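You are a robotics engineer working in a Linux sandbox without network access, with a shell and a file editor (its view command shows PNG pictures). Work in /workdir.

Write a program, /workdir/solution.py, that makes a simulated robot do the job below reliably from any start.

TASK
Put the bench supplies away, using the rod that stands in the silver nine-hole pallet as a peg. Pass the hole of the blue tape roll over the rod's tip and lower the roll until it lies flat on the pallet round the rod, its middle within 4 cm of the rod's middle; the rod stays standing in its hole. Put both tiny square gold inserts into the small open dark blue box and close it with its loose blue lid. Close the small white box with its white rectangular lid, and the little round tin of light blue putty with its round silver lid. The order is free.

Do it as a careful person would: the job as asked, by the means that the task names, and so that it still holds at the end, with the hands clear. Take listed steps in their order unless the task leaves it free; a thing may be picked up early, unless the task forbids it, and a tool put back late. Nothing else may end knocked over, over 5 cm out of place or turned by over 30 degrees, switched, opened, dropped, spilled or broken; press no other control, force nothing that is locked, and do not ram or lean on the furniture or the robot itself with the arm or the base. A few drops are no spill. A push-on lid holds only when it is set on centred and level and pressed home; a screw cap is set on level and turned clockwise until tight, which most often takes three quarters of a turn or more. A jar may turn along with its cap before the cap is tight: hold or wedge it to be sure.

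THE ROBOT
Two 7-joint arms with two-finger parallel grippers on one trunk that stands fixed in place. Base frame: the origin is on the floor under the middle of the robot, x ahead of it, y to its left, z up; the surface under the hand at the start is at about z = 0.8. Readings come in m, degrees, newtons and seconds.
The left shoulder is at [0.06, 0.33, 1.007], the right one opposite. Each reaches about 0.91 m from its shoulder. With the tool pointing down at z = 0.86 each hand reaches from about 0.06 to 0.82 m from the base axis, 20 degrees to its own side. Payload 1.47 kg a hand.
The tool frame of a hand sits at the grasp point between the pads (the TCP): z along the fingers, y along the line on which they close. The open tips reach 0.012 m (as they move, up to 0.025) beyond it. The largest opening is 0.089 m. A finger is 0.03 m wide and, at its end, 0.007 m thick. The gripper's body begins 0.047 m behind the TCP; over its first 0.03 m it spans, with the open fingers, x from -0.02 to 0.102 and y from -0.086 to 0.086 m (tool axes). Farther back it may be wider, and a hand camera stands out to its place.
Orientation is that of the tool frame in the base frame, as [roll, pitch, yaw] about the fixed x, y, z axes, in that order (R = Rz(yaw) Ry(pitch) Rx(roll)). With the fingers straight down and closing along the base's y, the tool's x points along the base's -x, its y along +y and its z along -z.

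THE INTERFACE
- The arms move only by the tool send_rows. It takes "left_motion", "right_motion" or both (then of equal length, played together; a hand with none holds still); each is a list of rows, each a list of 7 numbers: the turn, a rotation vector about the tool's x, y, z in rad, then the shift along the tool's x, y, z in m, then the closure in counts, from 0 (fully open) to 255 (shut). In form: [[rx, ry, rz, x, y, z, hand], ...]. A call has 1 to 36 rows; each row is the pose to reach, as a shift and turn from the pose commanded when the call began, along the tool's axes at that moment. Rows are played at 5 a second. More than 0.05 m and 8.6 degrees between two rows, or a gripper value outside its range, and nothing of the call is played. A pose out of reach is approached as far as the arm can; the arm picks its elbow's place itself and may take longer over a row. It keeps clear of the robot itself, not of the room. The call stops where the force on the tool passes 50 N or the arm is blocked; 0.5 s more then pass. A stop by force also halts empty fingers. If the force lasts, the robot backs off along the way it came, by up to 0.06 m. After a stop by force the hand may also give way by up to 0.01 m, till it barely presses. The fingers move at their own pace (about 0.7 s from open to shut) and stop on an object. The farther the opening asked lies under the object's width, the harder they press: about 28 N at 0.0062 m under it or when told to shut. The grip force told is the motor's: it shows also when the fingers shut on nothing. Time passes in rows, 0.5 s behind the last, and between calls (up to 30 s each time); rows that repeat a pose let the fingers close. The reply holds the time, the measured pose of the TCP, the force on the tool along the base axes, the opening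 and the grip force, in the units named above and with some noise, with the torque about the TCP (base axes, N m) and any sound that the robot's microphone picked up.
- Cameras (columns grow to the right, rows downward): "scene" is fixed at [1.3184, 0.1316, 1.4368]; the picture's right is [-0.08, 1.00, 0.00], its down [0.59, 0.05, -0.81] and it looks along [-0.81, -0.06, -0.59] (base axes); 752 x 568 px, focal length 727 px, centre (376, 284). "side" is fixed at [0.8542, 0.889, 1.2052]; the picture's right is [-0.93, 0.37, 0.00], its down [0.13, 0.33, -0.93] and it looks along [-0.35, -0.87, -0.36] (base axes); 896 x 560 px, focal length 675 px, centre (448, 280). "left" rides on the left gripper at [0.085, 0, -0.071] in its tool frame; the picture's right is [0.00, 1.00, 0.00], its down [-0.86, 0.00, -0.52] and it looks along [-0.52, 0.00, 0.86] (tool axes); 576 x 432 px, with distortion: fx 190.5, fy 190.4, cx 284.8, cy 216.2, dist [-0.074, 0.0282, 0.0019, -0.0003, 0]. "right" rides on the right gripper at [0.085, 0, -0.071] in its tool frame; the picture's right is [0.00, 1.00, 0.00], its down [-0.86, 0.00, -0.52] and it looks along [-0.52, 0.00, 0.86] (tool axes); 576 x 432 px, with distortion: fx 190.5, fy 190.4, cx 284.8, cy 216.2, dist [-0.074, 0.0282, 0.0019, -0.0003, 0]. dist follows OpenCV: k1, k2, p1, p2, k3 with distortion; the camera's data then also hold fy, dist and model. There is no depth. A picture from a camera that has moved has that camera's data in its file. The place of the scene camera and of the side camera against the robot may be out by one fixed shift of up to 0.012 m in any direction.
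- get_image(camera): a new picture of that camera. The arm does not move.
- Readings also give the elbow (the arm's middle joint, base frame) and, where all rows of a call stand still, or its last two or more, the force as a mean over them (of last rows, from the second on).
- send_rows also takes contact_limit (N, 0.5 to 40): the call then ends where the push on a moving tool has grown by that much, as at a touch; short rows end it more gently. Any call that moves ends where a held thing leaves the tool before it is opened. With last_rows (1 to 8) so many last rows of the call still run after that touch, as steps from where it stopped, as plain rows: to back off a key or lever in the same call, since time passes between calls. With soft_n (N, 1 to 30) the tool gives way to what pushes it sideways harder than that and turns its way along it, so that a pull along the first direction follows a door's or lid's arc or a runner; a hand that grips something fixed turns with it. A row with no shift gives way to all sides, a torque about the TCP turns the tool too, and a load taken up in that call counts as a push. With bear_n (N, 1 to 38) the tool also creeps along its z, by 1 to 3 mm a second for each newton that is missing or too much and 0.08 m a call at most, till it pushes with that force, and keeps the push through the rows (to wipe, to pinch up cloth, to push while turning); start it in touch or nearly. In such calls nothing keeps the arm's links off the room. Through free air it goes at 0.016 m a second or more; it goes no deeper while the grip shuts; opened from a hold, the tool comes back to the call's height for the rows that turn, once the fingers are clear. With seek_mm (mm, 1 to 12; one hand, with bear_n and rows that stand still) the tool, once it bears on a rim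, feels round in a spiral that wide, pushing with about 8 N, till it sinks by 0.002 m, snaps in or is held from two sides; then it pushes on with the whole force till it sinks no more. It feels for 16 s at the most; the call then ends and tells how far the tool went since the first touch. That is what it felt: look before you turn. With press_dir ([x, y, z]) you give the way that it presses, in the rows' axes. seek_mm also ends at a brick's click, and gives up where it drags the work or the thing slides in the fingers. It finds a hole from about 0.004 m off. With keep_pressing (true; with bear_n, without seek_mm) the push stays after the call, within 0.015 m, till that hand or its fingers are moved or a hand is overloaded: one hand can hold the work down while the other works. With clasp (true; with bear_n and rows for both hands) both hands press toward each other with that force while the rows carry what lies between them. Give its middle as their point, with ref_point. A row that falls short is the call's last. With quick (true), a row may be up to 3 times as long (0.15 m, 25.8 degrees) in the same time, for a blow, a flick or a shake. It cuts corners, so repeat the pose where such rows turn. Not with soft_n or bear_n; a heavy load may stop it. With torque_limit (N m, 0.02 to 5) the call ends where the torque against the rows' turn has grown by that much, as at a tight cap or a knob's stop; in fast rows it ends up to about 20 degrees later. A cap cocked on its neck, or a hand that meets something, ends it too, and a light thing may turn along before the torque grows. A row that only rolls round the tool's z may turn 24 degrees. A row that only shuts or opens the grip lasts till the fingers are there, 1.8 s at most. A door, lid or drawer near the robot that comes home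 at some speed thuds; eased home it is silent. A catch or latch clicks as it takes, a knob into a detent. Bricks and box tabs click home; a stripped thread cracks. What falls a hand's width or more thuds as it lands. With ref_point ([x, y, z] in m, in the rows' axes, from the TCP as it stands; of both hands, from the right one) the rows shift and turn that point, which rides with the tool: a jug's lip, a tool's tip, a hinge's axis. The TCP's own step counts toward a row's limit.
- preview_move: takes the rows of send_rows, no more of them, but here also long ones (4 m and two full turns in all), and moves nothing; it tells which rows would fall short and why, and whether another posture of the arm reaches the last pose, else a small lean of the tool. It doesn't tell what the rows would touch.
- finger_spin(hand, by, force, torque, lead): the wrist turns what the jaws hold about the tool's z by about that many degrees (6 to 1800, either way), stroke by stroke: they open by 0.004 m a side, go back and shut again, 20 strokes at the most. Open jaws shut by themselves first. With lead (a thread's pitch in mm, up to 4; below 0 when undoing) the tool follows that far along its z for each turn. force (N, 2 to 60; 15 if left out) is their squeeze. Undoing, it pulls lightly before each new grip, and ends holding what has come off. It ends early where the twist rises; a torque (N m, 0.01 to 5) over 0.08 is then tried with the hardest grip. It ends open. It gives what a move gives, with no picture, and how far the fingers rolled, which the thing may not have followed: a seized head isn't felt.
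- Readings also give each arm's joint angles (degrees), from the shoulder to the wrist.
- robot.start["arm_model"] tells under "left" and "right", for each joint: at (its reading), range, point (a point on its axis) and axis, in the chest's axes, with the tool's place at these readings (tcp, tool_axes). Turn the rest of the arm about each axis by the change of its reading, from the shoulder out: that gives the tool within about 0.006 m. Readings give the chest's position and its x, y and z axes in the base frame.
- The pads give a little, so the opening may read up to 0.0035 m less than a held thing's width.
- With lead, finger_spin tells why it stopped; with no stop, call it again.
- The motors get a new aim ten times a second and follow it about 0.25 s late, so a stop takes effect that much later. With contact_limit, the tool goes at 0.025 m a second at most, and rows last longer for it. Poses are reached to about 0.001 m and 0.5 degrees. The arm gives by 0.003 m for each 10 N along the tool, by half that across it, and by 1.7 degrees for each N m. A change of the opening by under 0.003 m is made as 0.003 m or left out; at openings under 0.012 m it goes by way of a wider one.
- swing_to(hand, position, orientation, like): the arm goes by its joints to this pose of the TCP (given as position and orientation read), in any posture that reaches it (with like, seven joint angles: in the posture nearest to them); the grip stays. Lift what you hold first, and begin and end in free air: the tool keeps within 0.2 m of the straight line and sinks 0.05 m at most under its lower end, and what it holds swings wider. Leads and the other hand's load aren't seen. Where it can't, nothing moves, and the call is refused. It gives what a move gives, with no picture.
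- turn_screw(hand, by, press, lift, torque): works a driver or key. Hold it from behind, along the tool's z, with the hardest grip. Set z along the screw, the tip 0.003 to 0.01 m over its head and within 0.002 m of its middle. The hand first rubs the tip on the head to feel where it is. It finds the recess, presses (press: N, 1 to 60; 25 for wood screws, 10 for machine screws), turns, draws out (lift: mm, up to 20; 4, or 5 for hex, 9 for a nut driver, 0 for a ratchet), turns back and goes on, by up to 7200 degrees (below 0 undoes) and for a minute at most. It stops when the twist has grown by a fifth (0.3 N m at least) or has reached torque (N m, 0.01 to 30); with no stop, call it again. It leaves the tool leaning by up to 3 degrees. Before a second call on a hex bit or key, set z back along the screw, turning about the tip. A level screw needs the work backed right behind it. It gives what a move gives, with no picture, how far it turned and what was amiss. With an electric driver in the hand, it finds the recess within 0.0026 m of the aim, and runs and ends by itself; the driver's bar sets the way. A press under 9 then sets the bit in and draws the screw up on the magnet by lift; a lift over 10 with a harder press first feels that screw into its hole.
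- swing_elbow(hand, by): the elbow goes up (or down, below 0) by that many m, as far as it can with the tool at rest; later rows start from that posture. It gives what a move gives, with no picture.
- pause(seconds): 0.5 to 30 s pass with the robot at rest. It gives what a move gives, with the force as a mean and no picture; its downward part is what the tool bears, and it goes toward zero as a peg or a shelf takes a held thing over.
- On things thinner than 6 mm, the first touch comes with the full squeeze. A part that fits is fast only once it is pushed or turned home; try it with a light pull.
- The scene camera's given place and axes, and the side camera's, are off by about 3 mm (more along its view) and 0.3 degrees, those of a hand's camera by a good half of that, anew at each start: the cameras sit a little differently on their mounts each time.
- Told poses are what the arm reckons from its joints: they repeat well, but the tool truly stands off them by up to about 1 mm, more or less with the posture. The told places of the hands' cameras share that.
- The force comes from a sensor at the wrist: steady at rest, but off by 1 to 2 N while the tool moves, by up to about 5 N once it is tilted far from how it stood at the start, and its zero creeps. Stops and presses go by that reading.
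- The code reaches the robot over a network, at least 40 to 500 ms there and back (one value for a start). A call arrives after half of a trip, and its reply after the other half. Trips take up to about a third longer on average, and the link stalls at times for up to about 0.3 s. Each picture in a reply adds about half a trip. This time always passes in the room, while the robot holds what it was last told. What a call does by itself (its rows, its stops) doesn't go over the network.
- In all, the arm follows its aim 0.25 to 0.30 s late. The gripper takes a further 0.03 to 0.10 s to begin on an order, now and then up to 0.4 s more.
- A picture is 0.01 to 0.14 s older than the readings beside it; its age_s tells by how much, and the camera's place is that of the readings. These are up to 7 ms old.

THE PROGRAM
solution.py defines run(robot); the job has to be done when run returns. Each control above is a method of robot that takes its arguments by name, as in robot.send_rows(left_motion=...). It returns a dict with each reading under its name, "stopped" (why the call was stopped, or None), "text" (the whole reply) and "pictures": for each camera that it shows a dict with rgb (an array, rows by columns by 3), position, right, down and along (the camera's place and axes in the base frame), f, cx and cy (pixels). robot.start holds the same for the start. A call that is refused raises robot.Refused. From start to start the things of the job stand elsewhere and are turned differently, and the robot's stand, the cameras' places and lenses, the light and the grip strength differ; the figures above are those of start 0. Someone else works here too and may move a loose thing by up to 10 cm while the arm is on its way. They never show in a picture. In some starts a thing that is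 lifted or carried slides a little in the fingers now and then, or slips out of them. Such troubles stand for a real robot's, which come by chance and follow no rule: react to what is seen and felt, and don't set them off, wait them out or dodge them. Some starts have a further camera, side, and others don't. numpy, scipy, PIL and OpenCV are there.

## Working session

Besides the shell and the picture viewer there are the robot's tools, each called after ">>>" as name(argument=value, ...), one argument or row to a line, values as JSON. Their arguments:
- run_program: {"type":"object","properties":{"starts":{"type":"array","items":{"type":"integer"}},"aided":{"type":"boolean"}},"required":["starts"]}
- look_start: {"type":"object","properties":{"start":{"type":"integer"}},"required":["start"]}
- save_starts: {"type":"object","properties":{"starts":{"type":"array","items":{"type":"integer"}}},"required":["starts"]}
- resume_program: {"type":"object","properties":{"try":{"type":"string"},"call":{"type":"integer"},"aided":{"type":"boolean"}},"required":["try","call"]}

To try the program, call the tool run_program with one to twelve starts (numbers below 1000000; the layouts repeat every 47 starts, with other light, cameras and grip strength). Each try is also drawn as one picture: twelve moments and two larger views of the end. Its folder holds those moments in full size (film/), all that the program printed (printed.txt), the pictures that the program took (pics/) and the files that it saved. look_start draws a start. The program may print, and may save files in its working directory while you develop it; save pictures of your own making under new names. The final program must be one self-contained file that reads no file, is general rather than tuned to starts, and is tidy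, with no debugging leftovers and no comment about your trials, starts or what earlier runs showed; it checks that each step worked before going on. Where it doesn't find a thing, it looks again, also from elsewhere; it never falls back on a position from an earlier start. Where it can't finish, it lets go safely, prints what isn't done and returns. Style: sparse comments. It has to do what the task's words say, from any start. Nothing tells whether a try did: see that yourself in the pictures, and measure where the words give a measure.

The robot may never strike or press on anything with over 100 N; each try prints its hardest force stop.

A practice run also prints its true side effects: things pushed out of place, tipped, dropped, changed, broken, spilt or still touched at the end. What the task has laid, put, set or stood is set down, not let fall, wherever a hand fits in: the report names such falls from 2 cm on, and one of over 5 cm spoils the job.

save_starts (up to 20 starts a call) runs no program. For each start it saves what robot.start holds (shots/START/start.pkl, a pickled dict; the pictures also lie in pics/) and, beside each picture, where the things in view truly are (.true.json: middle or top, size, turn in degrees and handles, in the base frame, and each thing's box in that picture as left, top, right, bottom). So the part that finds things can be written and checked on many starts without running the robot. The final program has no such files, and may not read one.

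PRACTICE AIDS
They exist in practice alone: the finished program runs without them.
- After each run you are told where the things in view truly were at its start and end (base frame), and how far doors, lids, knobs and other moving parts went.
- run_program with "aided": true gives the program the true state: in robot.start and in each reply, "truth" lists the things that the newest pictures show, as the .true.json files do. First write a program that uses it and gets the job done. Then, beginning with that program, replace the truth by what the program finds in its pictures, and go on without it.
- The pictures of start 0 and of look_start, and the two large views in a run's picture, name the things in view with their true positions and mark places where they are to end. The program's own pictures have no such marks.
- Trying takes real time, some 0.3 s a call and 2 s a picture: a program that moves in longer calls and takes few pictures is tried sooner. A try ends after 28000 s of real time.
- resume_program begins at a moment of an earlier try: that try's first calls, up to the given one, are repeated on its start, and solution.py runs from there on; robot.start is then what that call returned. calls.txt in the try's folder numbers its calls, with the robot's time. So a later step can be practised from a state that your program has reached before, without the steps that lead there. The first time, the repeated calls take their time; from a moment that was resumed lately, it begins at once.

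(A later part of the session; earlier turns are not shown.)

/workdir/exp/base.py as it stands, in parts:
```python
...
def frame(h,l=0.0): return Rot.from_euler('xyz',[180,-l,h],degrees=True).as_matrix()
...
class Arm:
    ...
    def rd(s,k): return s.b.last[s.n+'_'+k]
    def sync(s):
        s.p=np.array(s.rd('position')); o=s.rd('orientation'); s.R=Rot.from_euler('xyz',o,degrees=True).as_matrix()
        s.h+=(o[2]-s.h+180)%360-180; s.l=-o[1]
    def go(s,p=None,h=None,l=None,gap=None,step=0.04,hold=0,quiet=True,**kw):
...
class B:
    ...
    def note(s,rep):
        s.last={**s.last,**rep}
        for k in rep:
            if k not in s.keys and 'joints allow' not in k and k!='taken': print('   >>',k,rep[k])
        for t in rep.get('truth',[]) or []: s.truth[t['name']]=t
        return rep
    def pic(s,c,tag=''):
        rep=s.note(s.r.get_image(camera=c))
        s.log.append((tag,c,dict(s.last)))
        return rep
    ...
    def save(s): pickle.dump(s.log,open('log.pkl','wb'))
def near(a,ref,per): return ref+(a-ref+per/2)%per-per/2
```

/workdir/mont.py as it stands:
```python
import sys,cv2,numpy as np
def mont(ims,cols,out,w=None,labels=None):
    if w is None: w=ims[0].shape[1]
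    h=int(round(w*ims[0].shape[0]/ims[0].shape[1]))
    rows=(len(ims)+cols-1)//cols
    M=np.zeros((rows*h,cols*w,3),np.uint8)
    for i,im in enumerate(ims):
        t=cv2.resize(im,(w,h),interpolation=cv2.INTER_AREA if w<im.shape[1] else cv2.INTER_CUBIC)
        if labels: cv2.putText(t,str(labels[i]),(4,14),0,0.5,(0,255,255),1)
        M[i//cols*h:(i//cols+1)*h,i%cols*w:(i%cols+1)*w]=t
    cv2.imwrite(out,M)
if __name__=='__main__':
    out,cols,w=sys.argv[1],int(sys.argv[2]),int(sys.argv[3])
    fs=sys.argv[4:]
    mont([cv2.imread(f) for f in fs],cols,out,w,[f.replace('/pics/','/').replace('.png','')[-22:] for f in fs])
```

View /workdir/v/a.png

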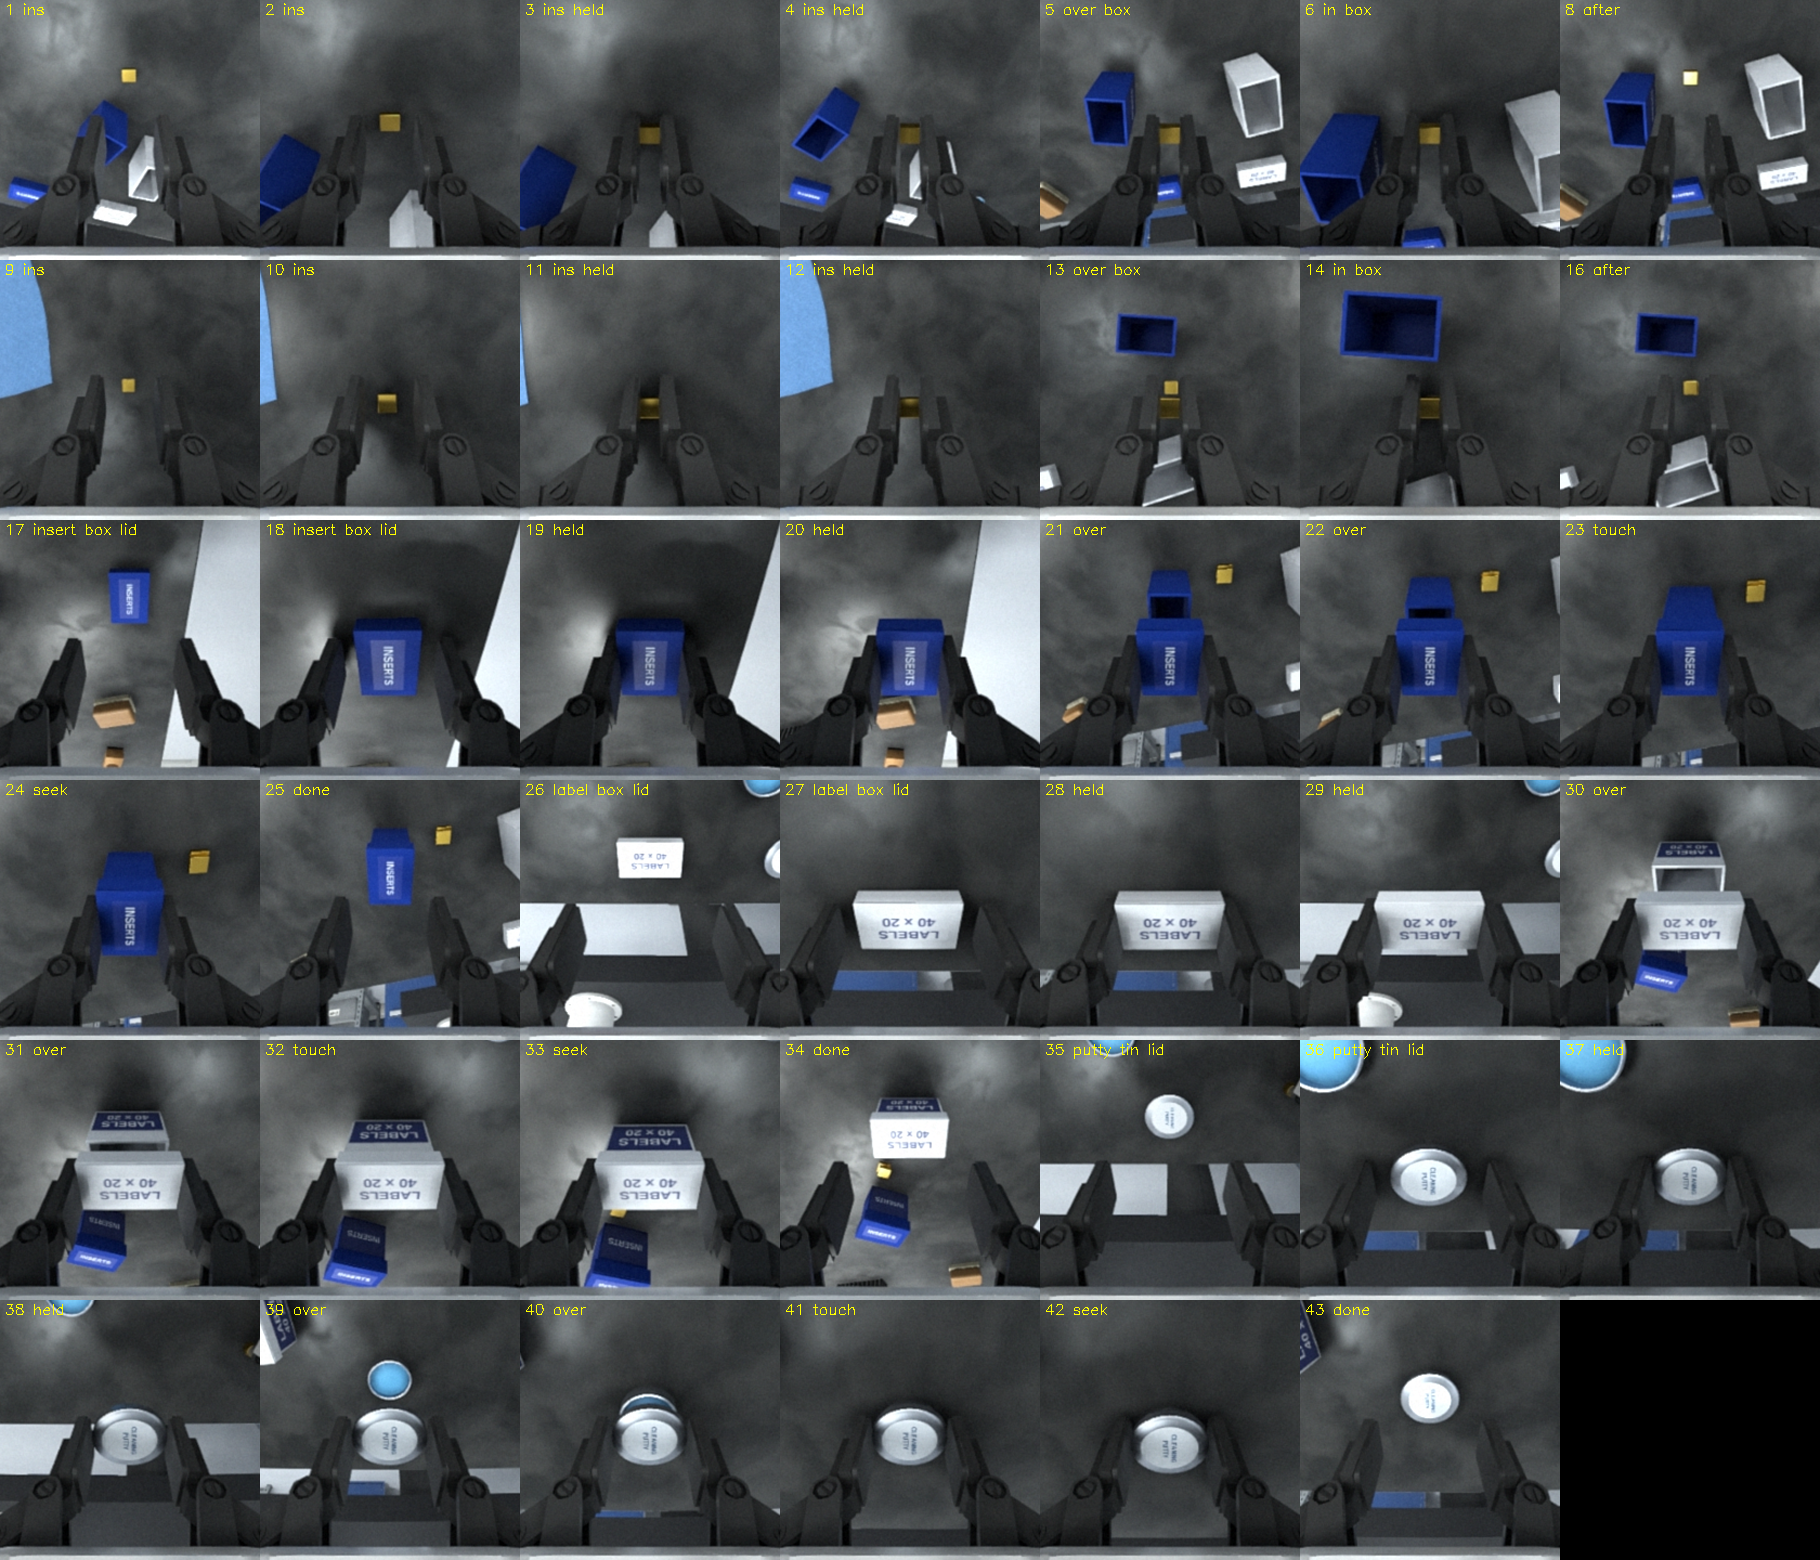

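```bash
cd /workdir; cat >> exp/base.py <<'E'
def shoulder(a): return np.array([0.06,0.33 if a.n=='left' else -0.33,1.007])
def az(a,p): d=np.array(p[:2])-shoulder(a)[:2]; return np.degrees(np.arctan2(d[1],d[0]))
def stretch(a,p,R):
    z=R[:,2]; f=np.array(p)-0.247*z-shoulder(a); al=f@z
    return np.hypot(al,np.linalg.norm(f-al*z)-0.076)
def need(a,p,h,l0=0):
    for l in range(l0,50,5):
        if stretch(a,p,frame(h,l))<0.63: break
    return l
def ready(b):
    for a,s in ((b.R,-1),(b.L,1)):
        a.h=near(a.h,az(a,a.p)+s*a.rd('joint angles')[6],360)
        rel=a.h-az(a,a.p)
        a.go([0.38,s*0.33,1.08],np.clip(rel,-140,140)); a.go(h=0)
        b.note(b.r.swing_elbow(hand=a.n,by=0.3)); a.sync(); print('elbow',a.rd('elbow'),a.rd('joint angles'),b.last['time_s'])
def park(a): a.go([a.p[0],a.p[1],max(a.p[2],1.0)],l=need(a,[a.p[0],a.p[1],1.0],a.h)); a.go([0.38,shoulder(a)[1],1.08],0,0)
E
cat > exp/e3.py <<'E'
def run(robot):
    b=B(robot); L=b.L; R=b.R
    ready(b)
    ins=[t for t in robot.start['truth'] if 'square' in t['name']]
    for t,lean in zip(ins,(0,30)):
        c=np.array(t['centre']); h=near(t['yaw'],az(L,c),90); Rm=frame(h,lean)
        o=np.array([0,0,0.025-0.0015]) if lean==0 else np.array([-0.012,0,0.025-0.001])
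        p=c-Rm@o
        L.go(p+[0,0,0.08],h,lean,gap=0.025)
        L.go(p+[0,0,0.012])
        L.go(p-[0,0,0.005],step=0.002,contact_limit=3)
        L.go(L.p+[0,0,0.001]); L.go(gap=0,quiet=False)
        L.go(L.p+[0,0,0.08],quiet=False); b.pic('left','ins held')
        for k in range(2):
            box=b.truth['insert box']
            h=near(box['yaw']+(90 if lean==0 else 0),0,180); p=np.array([*box['centre'][:2],0.85])-frame(h,lean)@o
            L.go(p+[0,0,0.03],h); b.pic('left','over box')
        L.go(p+[0,0,0.01])
        L.go(p-[0,0,0.035],step=0.002,contact_limit=2,quiet=False); b.pic('left','in box'); b.pic('side'); print([x for x in b.last['truth'] if 'square' in x['name']])
        L.go(L.p+[0,0,0.002]); L.go(gap=0.018,quiet=False); L.go(gap=0.013); L.go(L.p+[0,0,0.06],step=0.01); b.pic('left','after'); b.t('insert box')
        h=az(L,p); Rm=frame(h,20)
        L.go(np.array([*box['centre'][:2],0.99])-Rm@[0.085,0,-0.071],h,20,gap=0.06); b.pic('left','into'); print([x for x in b.last['truth'] if 'square' in x['name']])
    park(L)
    for k in range(2):
        c=np.array(b.truth['masking tape']['centre']); h=az(R,c); lean=25; Rm=frame(h,lean)
        p=c-Rm@[-0.005,0.047,0.025]
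        R.go([p[0],p[1],1.0],h,lean,gap=0.04); R.go(p+[0,0,0.06]); b.pic('right','tape')
    R.go(p,step=0.004,contact_limit=3); b.pic('right','tape')
    R.go(gap=0,quiet=False); b.t('masking tape'); b.pic('right','held')
    R.go([p[0],p[1],1.0],quiet=False); b.pic('right','held'); b.t('masking tape'); b.pic('scene')
    for k in range(2):
        rod=np.array(b.truth['carbide rod blank']['centre']); pal=np.array(b.truth['aluminium rod pallet']['centre'])
        d=(pal-rod)[:2]; c=np.array([*(rod[:2]+0.015*d/np.linalg.norm(d)),0.8775]); h=az(R,c)
        p=c-frame(h,lean)@[-0.005,0.047,0.025]
        R.go([p[0],p[1],1.0],h); b.pic('right','over')
    R.go(p-[0,0,0.01],step=0.005,contact_limit=3,quiet=False); b.pic('right','down'); b.pic('side'); b.pic('scene'); b.t('masking tape')
    R.go(gap=0.032); R.go([p[0],p[1],1.0],step=0.01,contact_limit=3); b.pic('right','done'); b.t('masking tape','carbide rod blank')
    b.save()
E
cat exp/base.py exp/e3.py > solution.py
```

```text
(no output)
```

>>> run_program(
  starts=[0],
  aided=true,
)

```text
start 0: the program ran to its end; ended at 103 s after 76 calls; force stops 0; side effects: none; picture: runs/005_start0/film.png
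truly, at the start (base frame, m): masking tape middle [0.782, -0.158, 0.812], turned -160.0 degrees; aluminium rod pallet middle [0.551, -0.108, 0.833], turned 166.0 degrees; square carbide insert middle [0.691, 0.277, 0.802], turned 114.0 degrees; insert box middle [0.628, 0.28, 0.823], turned 75.0 degrees; square carbide insert middle [0.825, 0.373, 0.802], turned -95.0 degrees; label box middle [0.602, 0.212, 0.822], turned 94.0 degrees; putty tin middle [0.545, 0.116, 0.806], turned 30.0 degrees; carbide rod blank middle [0.597, -0.076, 0.894], turned 166.0 degrees; putty tin lid middle [0.47, 0.073, 0.803], turned 180.0 degrees; insert box lid middle [0.47, 0.333, 0.806], turned 180.0 degrees; label box lid middle [0.47, 0.203, 0.806], turned 180.0 degrees; felt oiling block middle [0.49, 0.5, 0.812], turned -165.0 degrees; ruby tipped master pin middle [0.48, -0.38, 0.852], turned 180.0 degrees
truly, at the end (base frame, m): masking tape middle [0.585, -0.083, 0.877], turned -149.0 degrees; aluminium rod pallet middle [0.551, -0.108, 0.833], turned 166.0 degrees; square carbide insert middle [0.633, 0.275, 0.804], turned 118.0 degrees; insert box middle [0.628, 0.28, 0.823], turned 75.0 degrees; square carbide insert middle [0.629, 0.276, 0.809], turned -7.0 degrees; label box middle [0.602, 0.212, 0.822], turned 94.0 degrees; putty tin middle [0.545, 0.116, 0.806], turned 30.0 degrees; carbide rod blank middle [0.597, -0.076, 0.894], turned 166.0 degrees; putty tin lid middle [0.47, 0.073, 0.803], turned 180.0 degrees; insert box lid middle [0.47, 0.333, 0.806], turned 180.0 degrees; label box lid middle [0.47, 0.203, 0.806], turned 180.0 degrees; felt oiling block middle [0.49, 0.5, 0.812], turned -165.0 degrees; ruby tipped master pin middle [0.48, -0.38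, 0.852], turned 180.0 degrees; master pin stand middle [0.48, -0.38, 0.82], turned 180.0 degrees; steel setting block middle [0.882, 0.071, 0.811], turned 180.0 degrees; rubber stamp middle [0.5, 0.65, 0.839], turned -100.0 degrees
truly, parts that move: machine hatch door slides from 0 (shut) to 370 (open) mm: 0 at the start, 0 to 0 on the way, 0 at the end; measuring spindle turns from 0 (shut) to 360 (open) degrees: 0 at the start, 0 to 0 on the way, 0 at the end
w lies on the row's line, as far along as the tool got
go [0.6276 0.2784 0.8418] | t 58.1 [0.6278, 0.2782, 0.8666] [-180.0, -30.2, 75.1] F [0.3, -0.2, 0.2] T [0.0, 0.04, 0.02] gap 0.0128 27.5 stopped in row 12 (left hand): the force on the tool changed
[{'name': 'square carbide insert', 'centre': [0.633, 0.275, 0.805], 'size': [0.013, 0.013, 0.005], 'yaw': 118.0, 'tilt': 1, 'foot_top_z': [0.802, 0.807]}, {'name': 'square carbide insert', 'centre': [0.628, 0.28, 0.839], 'size': [0.013, 0.013, 0.005], 'yaw': -14.0, 'tilt': 0, 'foot_top_z': [0.836, 0.841]}]
   >> left_mean force [0.24, -0.02, 0.18]
   >> right_mean force [-0.22, 0.05, -0.03]
go [0.6278 0.2782 0.8686] | t 60.7 [0.628, 0.2779, 0.8691] [-180.0, -30.2, 75.2] F [0.3, -0.1, 0.1] T [0.02, 0.04, 0.02] gap 0.0189 0.2 
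   >> left_mean force [0.3, -0.01, 0.24]
   >> right_mean force [-0.23, 0.05, -0.06]
   TRUE insert box [0.628, 0.28, 0.823] 75.0 0 [0.8, 0.847]
[{'name': 'square carbide insert', 'centre': [0.633, 0.275, 0.804], 'size': [0.013, 0.013, 0.005], 'yaw': 118.0, 'tilt': 0, 'foot_top_z': [0.802, 0.807]}, {'name': 'square carbide insert', 'centre': [0.629, 0.276, 0.809], 'size': [0.013, 0.013, 0.005], 'yaw': -7.0, 'tilt': 0, 'foot_top_z': [0.807, 0.812]}]
   >> left_mean force [0.04, -0.06, 0.24]
   >> right_mean force [-0.13, -0.41, 0.48]
go [ 0.7652 -0.1137  0.8368] | t 85.3 [0.7652, -0.1141, 0.8378] [-179.8, -24.9, 13.3] F [-0.5, -0.6, 1.8] T [0.11, 0.01, 0.02] gap 0.0208 27.7 
   TRUE masking tape [0.782, -0.157, 0.813] -160.0 0 [0.8, 0.825]
go [ 0.7652 -0.1137  1.    ] | t 87.5 [0.7656, -0.1137, 0.9999] [-179.8, -24.9, 13.3] F [-0.1, -0.3, -0.9] T [0.08, 0.0, 0.04] gap 0.0208 27.6 
   TRUE masking tape [0.782, -0.156, 0.975] -160.0 0 [0.962, 0.988]
   >> left_mean force [-0.06, -0.1, 0.19]
   >> right_mean force [-0.43, -0.31, -1.15]
   >> stopped in row 22 (right hand) the force on the tool changed by as much as was asked; the commanded pose now lies on the row's line, as far along as the tool got
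go [ 0.5593 -0.0446  0.8923] | t 96.5 [0.5604, -0.0446, 0.9023] [-180.0, -25.2, 25.1] F [-0.5, -0.3, 0.1] T [0.09, -0.06, 0.02] gap 0.0208 27.8 stopped in row 22 (right hand): the force on the tool change
   TRUE masking tape [0.585, -0.083, 0.877] -149.0 1 [0.864, 0.891]
   >> left_mean force [0.01, -0.18, 0.36]
   >> right_mean force [-0.47, -0.28, -0.17]
   TRUE masking tape [0.585, -0.083, 0.877] -149.0 1 [0.864, 0.891]
   TRUE carbide rod blank [0.597, -0.076, 0.894] 166.0 0 [0.844, 0.944]
```

```bash
cd /workdir; d=$(ls -d runs/* | tail -1); grep -v 'mean force' $d/printed.txt | cut -c1-330 | head -32; cat > showlog.py <<'E'
import pickle,cv2,sys
from mont import mont
L=pickle.load(open(sys.argv[1]+'/log.pkl','rb'))
ims=[];lb=[]
for i,(tag,c,r) in enumerate(L):
    im=r['pictures'][c]['rgb'][:,:,::-1]
    ims.append((im[60:370,130:440] if c in('left','right') else im[60:460,150:550]).copy());lb.append(f'{i} {tag}')
mont(ims,6,'v/a.png',300,lb)
E
python3 showlog.py $d
```

```text
   >> right hand out of reach, approached as far as the arm can row 1
elbow [-0.041, -0.2781, 1.2821] [-20.4, -32.0, 14.9, 126.4, 7.8, 84.9, -8.4] 7.8
   >> left hand out of reach, approached as far as the arm can row 1
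elbow [-0.039, 0.3909, 1.2809] [23.8, -32.6, -17.2, 126.6, -9.3, 85.0, 10.1] 15.0
   >> stopped in row 9 (left hand) the force on the tool changed by as much as was asked; the commanded pose now lies on the row's line, as far along as the tool got
go [0.691  0.277  0.8205] | t 23.0 [0.6913, 0.2759, 0.8249] [-180.0, -0.1, 23.9] F [0.1, -0.3, 0.7] T [0.04, 0.02, 0.0] gap 0.0248 0.0 stopped in row 9 (left hand): the force on the tool changed 
go [0.6913 0.2759 0.8259] | t 25.0 [0.6913, 0.2758, 0.8259] [-180.0, -0.1, 23.9] F [-0.1, -0.3, 0.5] T [0.03, -0.02, 0.0] gap 0.0128 28.1 
go [0.6913 0.2759 0.9059] | t 26.1 [0.6901, 0.2764, 0.9048] [-179.9, 0.1, 23.9] F [0.2, 0.4, -0.7] T [-0.04, 0.04, 0.0] gap 0.0128 27.9 
   >> stopped in row 9 (left hand) the force on the tool changed by as much as was asked; the commanded pose now lies on the row's line, as far along as the tool got
go [0.628  0.28   0.8385] | t 32.8 [0.628, 0.2799, 0.8703] [179.9, -0.2, -14.9] F [0.2, -0.2, 0.9] T [0.02, 0.01, 0.0] gap 0.0128 27.9 stopped in row 9 (left hand): the force on the tool changed 
[{'name': 'square carbide insert', 'centre': [0.629, 0.279, 0.847], 'size': [0.013, 0.013, 0.005], 'yaw': 74.0, 'tilt': 0, 'foot_top_z': [0.844, 0.849]}, {'name': 'square carbide insert', 'centre': [0.825, 0.373, 0.802], 'size': [0.013, 0.013, 0.005], 'yaw': -95.0, 'tilt': 0, 'foot_top_z': [0.8, 0.805]}]
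go [0.628  0.2799 0.8723] | t 35.3 [0.6281, 0.2797, 0.8729] [-180.0, -0.2, -14.9] F [-0.1, -0.1, 0.4] T [0.02, -0.02, 0.0] gap 0.0176 0.0 
   TRUE insert box [0.628, 0.28, 0.823] 75.0 0 [0.8, 0.847]
[{'name': 'square carbide insert', 'centre': [0.633, 0.275, 0.804], 'size': [0.013, 0.013, 0.005], 'yaw': 118.0, 'tilt': 0, 'foot_top_z': [0.802, 0.807]}, {'name': 'square carbide insert', 'centre': [0.825, 0.373, 0.802], 'size': [0.013, 0.013, 0.005], 'yaw': -95.0, 'tilt': 0, 'foot_top_z': [0.8, 0.805]}]
   >> stopped in row 9 (left hand) the force on the tool changed by as much as was asked; the commanded pose now lies on the row's line, as far along as the tool got
go [0.8234 0.3731 0.8238] | t 46.1 [0.8236, 0.373, 0.8289] [179.8, -29.9, -5.2] F [-0.3, 0.5, 0.3] T [-0.05, -0.07, -0.03] gap 0.0248 0.1 stopped in row 9 (left hand): the force on the tool changed 
go [0.8236 0.373  0.8299] | t 48.5 [0.8231, 0.373, 0.8297] [180.0, -29.9, -5.0] F [-0.2, 0.6, 0.0] T [-0.06, -0.05, -0.04] gap 0.0128 27.3 
go [0.8236 0.373  0.9099] | t 49.6 [0.823, 0.3725, 0.9086] [-180.0, -29.7, -5.0] F [0.1, 0.7, -1.1] T [-0.08, -0.06, -0.05] gap 0.0128 27.9 
   >> stopped in row 12 (left hand) the force on the tool changed by as much as was asked; the commanded pose now lies on the row's line, as far along as the tool got
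go [0.6276 0.2784 0.8418] | t 58.1 [0.6278, 0.2782, 0.8666] [-180.0, -30.2, 75.1] F [0.3, -0.2, 0.2] T [0.0, 0.04, 0.02] gap 0.0128 27.5 stopped in row 12 (left hand): the force on the tool changed
[{'name': 'square carbide insert', 'centre': [0.633, 0.275, 0.805], 'size': [0.013, 0.013, 0.005], 'yaw': 118.0, 'tilt': 1, 'foot_top_z': [0.802, 0.807]}, {'name': 'square carbide insert', 'centre': [0.628, 0.28, 0.839], 'size': [0.013, 0.013, 0.005], 'yaw': -14.0, 'tilt': 0, 'foot_top_z': [0.836, 0.841]}]
go [0.6278 0.2782 0.8686] | t 60.7 [0.628, 0.2779, 0.8691] [-180.0, -30.2, 75.2] F [0.3, -0.1, 0.1] T [0.02, 0.04, 0.02] gap 0.0189 0.2 
   TRUE insert box [0.628, 0.28, 0.823] 75.0 0 [0.8, 0.847]
[{'name': 'square carbide insert', 'centre': [0.633, 0.275, 0.804], 'size': [0.013, 0.013, 0.005], 'yaw': 118.0, 'tilt': 0, 'foot_top_z': [0.802, 0.807]}, {'name': 'square carbide insert', 'centre': [0.629, 0.276, 0.809], 'size': [0.013, 0.013, 0.005], 'yaw': -7.0, 'tilt': 0, 'foot_top_z': [0.807, 0.812]}]
go [ 0.7652 -0.1137  0.8368] | t 85.3 [0.7652, -0.1141, 0.8378] [-179.8, -24.9, 13.3] F [-0.5, -0.6, 1.8] T [0.11, 0.01, 0.02] gap 0.0208 27.7 
   TRUE masking tape [0.782, -0.157, 0.813] -160.0 0 [0.8, 0.825]
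go [ 0.7652 -0.1137  1.    ] | t 87.5 [0.7656, -0.1137, 0.9999] [-179.8, -24.9, 13.3] F [-0.1, -0.3, -0.9] T [0.08, 0.0, 0.04] gap 0.0208 27.6 
   TRUE masking tape [0.782, -0.156, 0.975] -160.0 0 [0.962, 0.988]
   >> stopped in row 22 (right hand) the force on the tool changed by as much as was asked; the commanded pose now lies on the row's line, as far along as the tool got
go [ 0.5593 -0.0446  0.8923] | t 96.5 [0.5604, -0.0446, 0.9023] [-180.0, -25.2, 25.1] F [-0.5, -0.3, 0.1] T [0.09, -0.06, 0.02] gap 0.0208 27.8 stopped in row 22 (right hand): the force on the tool change
   TRUE masking tape [0.585, -0.083, 0.877] -149.0 1 [0.864, 0.891]
   TRUE masking tape [0.585, -0.083, 0.877] -149.0 1 [0.864, 0.891]
```

View /workdir/v/a.png

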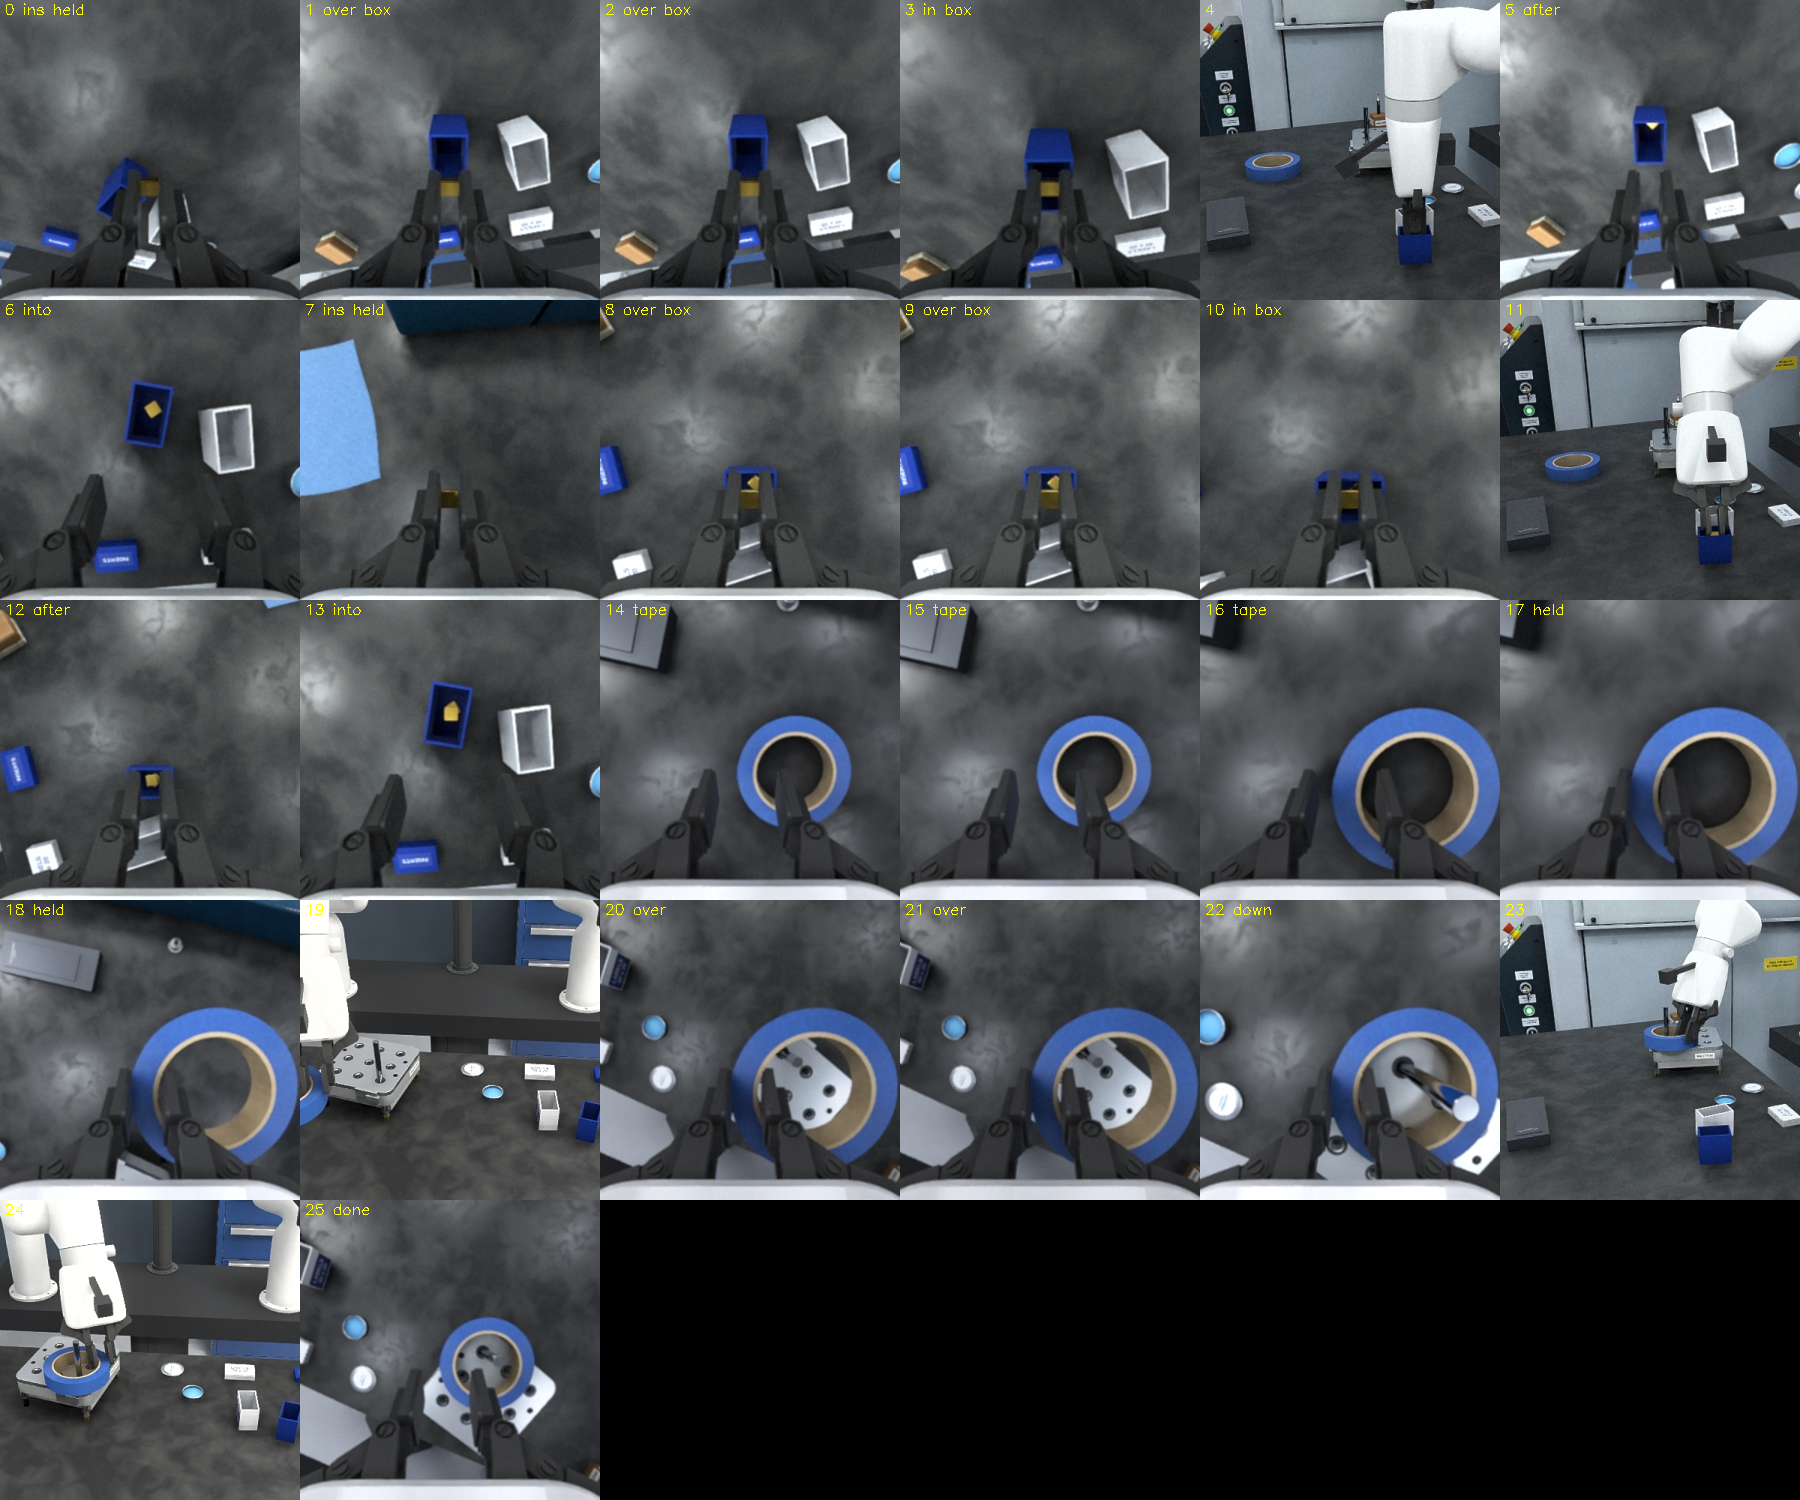

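```bash
cd /workdir; cat > exp/e4.py <<'E'
def run(robot):
    b=B(robot); L=b.L; R=b.R
    b.log.append(('start',None,robot.start))
    ready(b)
    for c in ('scene','side'):
        if c in robot.start['pictures']: b.pic(c,'parked')
    T=b.truth
    P=np.array([T[n]['centre'][:2] for n in ('masking tape','insert box','insert box lid','putty tin','label box','aluminium rod pallet') if n in T])
    c=P.mean(0); a=np.arctan2(c[1],c[0]); u=np.array([np.cos(a),np.sin(a)]); v=np.array([-u[1],u[0]])
    spots=[0.5*u+s*v for s in (-0.27,-0.03,0.21)]+[0.68*u+s*v for s in (0.21,-0.03,-0.27)]
    things=[t for t in robot.start['truth'] if 'square' in t['name']]+[T[n] for n in ('masking tape','insert box','insert box lid','putty tin','putty tin lid','label box','label box lid','aluminium rod pallet') if n in T]
    pal=np.array(T['aluminium rod pallet']['centre'][:2])
    for A,s in ((R,-1),(L,1)):
        for q in spots:
            if q[1]*s>0:
                h=az(A,q); A.go(np.array([*q,1.085])-frame(h,20)@[0.085,0,-0.071],h,20,gap=0.089); b.pic(A.n,'survey')
        for t in things:
            q=np.array(t['centre'])
            if (q[1]-1e-4)*s<0: continue
            h=near(t['yaw'],az(A,q),90) if 'box' in t['name'] else az(A,q)
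            z=0.99 if np.linalg.norm(q[:2]-pal)<0.23 else 0.895
            l=need(A,[q[0],q[1],0.99],h,0 if 'box' in t['name'] else 10)
            p=np.array([q[0],q[1],0.99])-np.array([np.cos(np.radians(h)),np.sin(np.radians(h)),0])*l*0.002
            A.go(p,h,l,gap=0.06); 
            if z<0.99: A.go([p[0],p[1],z],step=0.03)
            b.pic(A.n,t['name'])
            if z<0.99: A.go(p)
        park(A)
    b.save()
E
cat exp/base.py exp/e4.py | sed 's/^        for k in rep:/        for k in []:/' > solution.py; df -h /workdir | tail -1
```

```text
/dev/vda        252G  1.7G   80G   3% /
```

>>> run_program(
  starts=[3,7,10,23],
  aided=true,
)

```text
start 3: the program ran to its end; ended at 80 s after 60 calls; force stops 0; side effects: none; picture: runs/006_start3/film.png
truly, at the start (base frame, m): masking tape middle [0.661, 0.157, 0.812], turned -117.0 degrees; aluminium rod pallet middle [0.483, -0.135, 0.833], turned -78.0 degrees; square carbide insert middle [0.576, 0.364, 0.802], turned -94.0 degrees; insert box middle [0.469, 0.395, 0.823], turned -103.0 degrees; square carbide insert middle [0.697, 0.327, 0.802], turned 122.0 degrees; label box middle [0.431, 0.333, 0.822], turned 68.0 degrees; putty tin middle [0.618, 0.027, 0.806], turned -4.0 degrees; machine hatch door middle [0.39, -0.546, 1.366], slid to 0.0 (shut 0.0, open 0.37); chuck jaw middle [0.35, -0.707, 1.145], slid to -0.0 (shut 0.0, open 0.003); measuring spindle middle [0.35, -0.72, 1.124], turned to 0.0 degrees (shut 0.0, open 360.0); ruby tipped master pin middle [0.38, -0.38, 0.852], turned 180.0 degrees; felt oiling block middle [0.39, 0.5, 0.812], turned -165.0 degrees; master pin stand middle [0.38, -0.38, 0.82], turned 180.0 degrees; insert box lid middle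 [0.37, 0.427, 0.806], turned 180.0 degrees; rubber stamp middle [0.4, 0.65, 0.839], turned -100.0 degrees; label box lid middle [0.37, 0.297, 0.806], turned 180.0 degrees
truly, at the end (base frame, m): masking tape middle [0.661, 0.157, 0.812], turned -117.0 degrees; aluminium rod pallet middle [0.483, -0.135, 0.833], turned -78.0 degrees; square carbide insert middle [0.576, 0.364, 0.802], turned -94.0 degrees; insert box middle [0.469, 0.395, 0.823], turned -103.0 degrees; square carbide insert middle [0.697, 0.327, 0.802], turned 122.0 degrees; label box middle [0.431, 0.333, 0.822], turned 68.0 degrees; putty tin middle [0.618, 0.027, 0.806], turned -4.0 degrees; ruby tipped master pin middle [0.38, -0.38, 0.852], turned 180.0 degrees; master pin stand middle [0.38, -0.38, 0.82], turned 180.0 degrees; label box lid middle [0.37, 0.297, 0.806], turned 180.0 degrees; insert box lid middle [0.37, 0.427, 0.806], turned 180.0 degrees; carbide rod blank middle [0.434, -0.107, 0.894], turned -78.0 degrees; felt oiling block middle [0.39, 0.5, 0.812], turned -165.0 degrees; putty tin lid middle [0.37, 0.167, 0.803], turned 180.0 degrees; machine hatch door middle [0.39, -0.546, 1.366], slid to 0.0 (shut 0.0, open 0.37); chuck jaw middle [0.35, -0.707, 1.145], slid to -0.0 (shut 0.0, open 0.003)
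truly, parts that move: machine hatch door slides from 0 (shut) to 370 (open) mm: 0 at the start, 0 to 0 on the way, 0 at the end; chuck jaw slides from 0 (shut) to 3 (open) mm: -0 at the start, -0 to -0 on the way, -0 at the end; measuring spindle turns from 0 (shut) to 360 (open) degrees: 0 at the start, 0 to 0 on the way, 0 at the end; demagnetiser lid turns from 0 (shut) to 105 (open) degrees: -0 at the start, -0 to -0 on the way, -0 at the end; station power selector turns from 0 (shut) to 60 (open) degrees: 60 at the start, 60 to 60 on the way, 60 at the end
elbow [-0.0439, -0.3159, 1.2851] [-5.5, -30.8, 3.9, 126.7, 2.1, 83.9, -2.1] 7.0
elbow [-0.043, 0.293, 1.284] [-14.8, -31.4, 10.8, 126.6, 5.6, 84.4, -6.1] 14.0

start 7: the program ran to its end; ended at 82 s after 60 calls; force stops 0; side effects: none; picture: runs/006_start7/film.png
truly, at the start (base frame, m): masking tape middle [0.615, 0.003, 0.812], turned 7.0 degrees; aluminium rod pallet middle [0.527, -0.267, 0.833], turned -165.0 degrees; square carbide insert middle [0.777, 0.184, 0.802], turned 14.0 degrees; insert box middle [0.644, 0.225, 0.823], turned 121.0 degrees; square carbide insert middle [0.504, 0.087, 0.802], turned 89.0 degrees; label box middle [0.475, 0.265, 0.822], turned 6.0 degrees; putty tin middle [0.384, -0.115, 0.806], turned -128.0 degrees; machine hatch door middle [0.44, -0.596, 1.366], slid to 0.0 (shut 0.0, open 0.37); insert box lid middle [0.42, 0.271, 0.806], turned 180.0 degrees; label box lid middle [0.42, 0.141, 0.806], turned 180.0 degrees; felt oiling block middle [0.44, 0.45, 0.812], turned -165.0 degrees; ruby tipped master pin middle [0.43, -0.43, 0.852], turned 180.0 degrees; master pin stand middle [0.43, -0.43, 0.82], turned 180.0 degrees; putty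 tin lid middle [0.42, 0.011, 0.803], turned 180.0 degrees; rubber stamp middle [0.45, 0.6, 0.839], turned -100.0 degrees; carbide rod blank middle [0.552, -0.216, 0.894], turned -165.0 degrees
truly, at the end (base frame, m): masking tape middle [0.615, 0.003, 0.812], turned 7.0 degrees; aluminium rod pallet middle [0.527, -0.267, 0.833], turned -165.0 degrees; square carbide insert middle [0.777, 0.184, 0.802], turned 14.0 degrees; insert box middle [0.637, 0.297, 0.823], turned 120.0 degrees; square carbide insert middle [0.504, 0.087, 0.802], turned 89.0 degrees; label box middle [0.475, 0.265, 0.822], turned 6.0 degrees; putty tin middle [0.384, -0.115, 0.806], turned -128.0 degrees; ruby tipped master pin middle [0.43, -0.43, 0.852], turned 180.0 degrees; carbide rod blank middle [0.552, -0.216, 0.894], turned -165.0 degrees; insert box lid middle [0.42, 0.271, 0.806], turned 180.0 degrees; master pin stand middle [0.43, -0.43, 0.82], turned 180.0 degrees; felt oiling block middle [0.44, 0.45, 0.812], turned -165.0 degrees; label box lid middle [0.42, 0.141, 0.806], turned 180.0 degrees; rubber stamp middle [0.45, 0.6, 0.839], turned -100.0 degrees; machine hatch door middle [0.44, -0.596, 1.366], slid to 0.0 (shut 0.0, open 0.37); bench brush middle [0.667, 0.547, 0.822], turned -160.0 degrees
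truly, parts that move: machine hatch door slides from 0 (shut) to 370 (open) mm: 0 at the start, 0 to 0 on the way, 0 at the end
elbow [-0.045, -0.3269, 1.285] [-1.2, -30.9, 0.9, 126.8, 0.5, 83.9, -0.4] 7.2
elbow [-0.041, 0.373, 1.284] [17.1, -31.5, -12.4, 126.5, -6.6, 84.7, 7.1] 14.2

start 10: the program ran to its end; ended at 84 s after 62 calls; force stops 0; side effects: none; picture: runs/006_start10/film.png
truly, at the start (base frame, m): masking tape middle [0.515, -0.443, 0.812], turned 25.0 degrees; aluminium rod pallet middle [0.245, -0.64, 0.833], turned -15.0 degrees; square carbide insert middle [0.759, -0.474, 0.802], turned -149.0 degrees; insert box middle [0.564, -0.269, 0.823], turned 63.0 degrees; square carbide insert middle [0.612, -0.38, 0.802], turned 125.0 degrees; label box middle [0.677, -0.366, 0.822], turned 48.0 degrees; putty tin middle [0.441, -0.359, 0.806], turned -94.0 degrees; insert box lid middle [0.528, -0.136, 0.806], turned 135.0 degrees; felt oiling block middle [0.629, -0.064, 0.812], turned 150.0 degrees; putty tin lid middle [0.344, -0.32, 0.803], turned 135.0 degrees; label box lid middle [0.436, -0.228, 0.806], turned 135.0 degrees; rubber stamp middle [0.742, 0.035, 0.839], turned -145.0 degrees; carbide rod blank middle [0.198, -0.67, 0.894], turned -15.0 degrees
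truly, at the end (base frame, m): masking tape middle [0.515, -0.443, 0.812], turned 25.0 degrees; aluminium rod pallet middle [0.245, -0.64, 0.833], turned -15.0 degrees; square carbide insert middle [0.759, -0.474, 0.802], turned -149.0 degrees; insert box middle [0.564, -0.269, 0.823], turned 63.0 degrees; square carbide insert middle [0.612, -0.38, 0.802], turned 125.0 degrees; label box middle [0.677, -0.366, 0.822], turned 48.0 degrees; putty tin middle [0.441, -0.359, 0.806], turned -94.0 degrees; putty tin lid middle [0.344, -0.32, 0.803], turned 135.0 degrees; label box lid middle [0.436, -0.228, 0.806], turned 135.0 degrees; insert box lid middle [0.528, -0.136, 0.806], turned 135.0 degrees; carbide rod blank middle [0.198, -0.67, 0.894], turned -15.0 degrees
truly, parts that move: station power selector turns from 0 (shut) to 60 (open) degrees: 60 at the start, 60 to 60 on the way, 60 at the end; station emergency stop slides from 0 (shut) to 6 (open) mm: 0 at the start, 0 to 0 on the way, 0 at the end; demagnetiser lid turns from 0 (shut) to 105 (open) degrees: -0 at the start, -0 to -0 on the way, -0 at the end; ink pad lid turns from 0 (shut) to 180 (open) degrees: 180 at the start, 180 to 180 on the way, 180 at the end
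elbow [-0.0448, -0.3089, 1.2848] [-8.2, -31.1, 6.0, 126.9, 3.1, 83.9, -3.5] 6.8
elbow [-0.041, 0.278, 1.2819] [-20.6, -32.1, 14.9, 126.6, 8.1, 84.7, -9.0] 14.5

start 23: the program ran to its end; ended at 73 s after 58 calls; force stops 0; side effects: none; picture: runs/006_start23/film.png
truly, at the start (base frame, m): masking tape middle [0.781, -0.219, 0.812], turned 49.0 degrees; aluminium rod pallet middle [0.725, 0.01, 0.833], turned 91.0 degrees; square carbide insert middle [0.722, 0.108, 0.802], turned -34.0 degrees; insert box middle [0.779, 0.263, 0.823], turned 163.0 degrees; square carbide insert middle [0.859, 0.285, 0.802], turned -102.0 degrees; label box middle [0.54, 0.183, 0.822], turned 106.0 degrees; putty tin middle [0.536, -0.077, 0.806], turned -108.0 degrees; machine hatch door middle [0.49, -0.646, 1.366], slid to 0.0 (shut 0.0, open 0.37); measuring spindle middle [0.45, -0.82, 1.124], turned to 0.0 degrees (shut 0.0, open 360.0); ruby tipped master pin middle [0.48, -0.48, 0.852], turned 180.0 degrees; master pin stand middle [0.48, -0.48, 0.82], turned 180.0 degrees; label box lid middle [0.47, 0.145, 0.806], turned 180.0 degrees; insert box lid middle [0.47, 0.275, 0.806], turned 180.0 degrees; putty tin lid middle [0.47, 0.015, 0.803], turned 180.0 degrees; felt oiling block middle [0.49, 0.4, 0.812], turned -165.0 degrees; optics carriage middle [0.45, -0.959, 1.22], slid to -0.0 (shut 0.0, open -0.05)
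truly, at the end (base frame, m): masking tape middle [0.781, -0.219, 0.812], turned 49.0 degrees; aluminium rod pallet middle [0.725, 0.01, 0.833], turned 91.0 degrees; square carbide insert middle [0.722, 0.108, 0.802], turned -34.0 degrees; insert box middle [0.779, 0.263, 0.823], turned 163.0 degrees; square carbide insert middle [0.859, 0.285, 0.802], turned -102.0 degrees; label box middle [0.54, 0.183, 0.822], turned 106.0 degrees; putty tin middle [0.536, -0.077, 0.806], turned -108.0 degrees; insert box lid middle [0.47, 0.275, 0.806], turned 180.0 degrees; ruby tipped master pin middle [0.48, -0.48, 0.852], turned 180.0 degrees; felt oiling block middle [0.49, 0.4, 0.812], turned -165.0 degrees; master pin stand middle [0.48, -0.48, 0.82], turned 180.0 degrees; label box lid middle [0.47, 0.145, 0.806], turned 180.0 degrees; rubber stamp middle [0.5, 0.55, 0.839], turned -100.0 degrees; bench brush middle [0.717, 0.497, 0.822], turned -160.0 degrees; putty tin lid middle [0.47, 0.015, 0.803], turned 180.0 degrees; machine hatch door middle [0.49, -0.646, 1.366], slid to 0.0 (shut 0.0, open 0.37)
truly, parts that move: machine hatch door slides from 0 (shut) to 370 (open) mm: 0 at the start, 0 to 0 on the way, 0 at the end; measuring spindle turns from 0 (shut) to 360 (open) degrees: 0 at the start, 0 to 0 on the way, 0 at the end; optics carriage slides from 0 (shut) to -50 (open) mm: -0 at the start, -0 to -0 on the way, -0 at the end; station power selector turns from 0 (shut) to 60 (open) degrees: 60 at the start, 60 to 60 on the way, 60 at the end; demag button slides from 0 (shut) to 4 (open) mm: -0 at the start, -0 to -0 on the way, -0 at the end; reset button slides from 0 (shut) to 4 (open) mm: -0 at the start, -0 to -0 on the way, -0 at the end
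elbow [-0.044, -0.314, 1.2851] [-6.3, -30.9, 4.7, 126.9, 2.4, 83.9, -2.5] 7.0
elbow [-0.0419, 0.3711, 1.2839] [16.3, -31.5, -12.0, 126.6, -6.1, 84.4, 6.5] 13.7
```

```bash
cd /workdir; du -sh runs/*
```

```text
27M	runs/003_start0
57M	runs/004_start0
38M	runs/005_start0
31M	runs/006_start10
31M	runs/006_start23
31M	runs/006_start3
31M	runs/006_start7
```

```bash
cd /workdir; sed -i "s/; print('elbow'.*$//" solution.py
```

```text
(no output)
```

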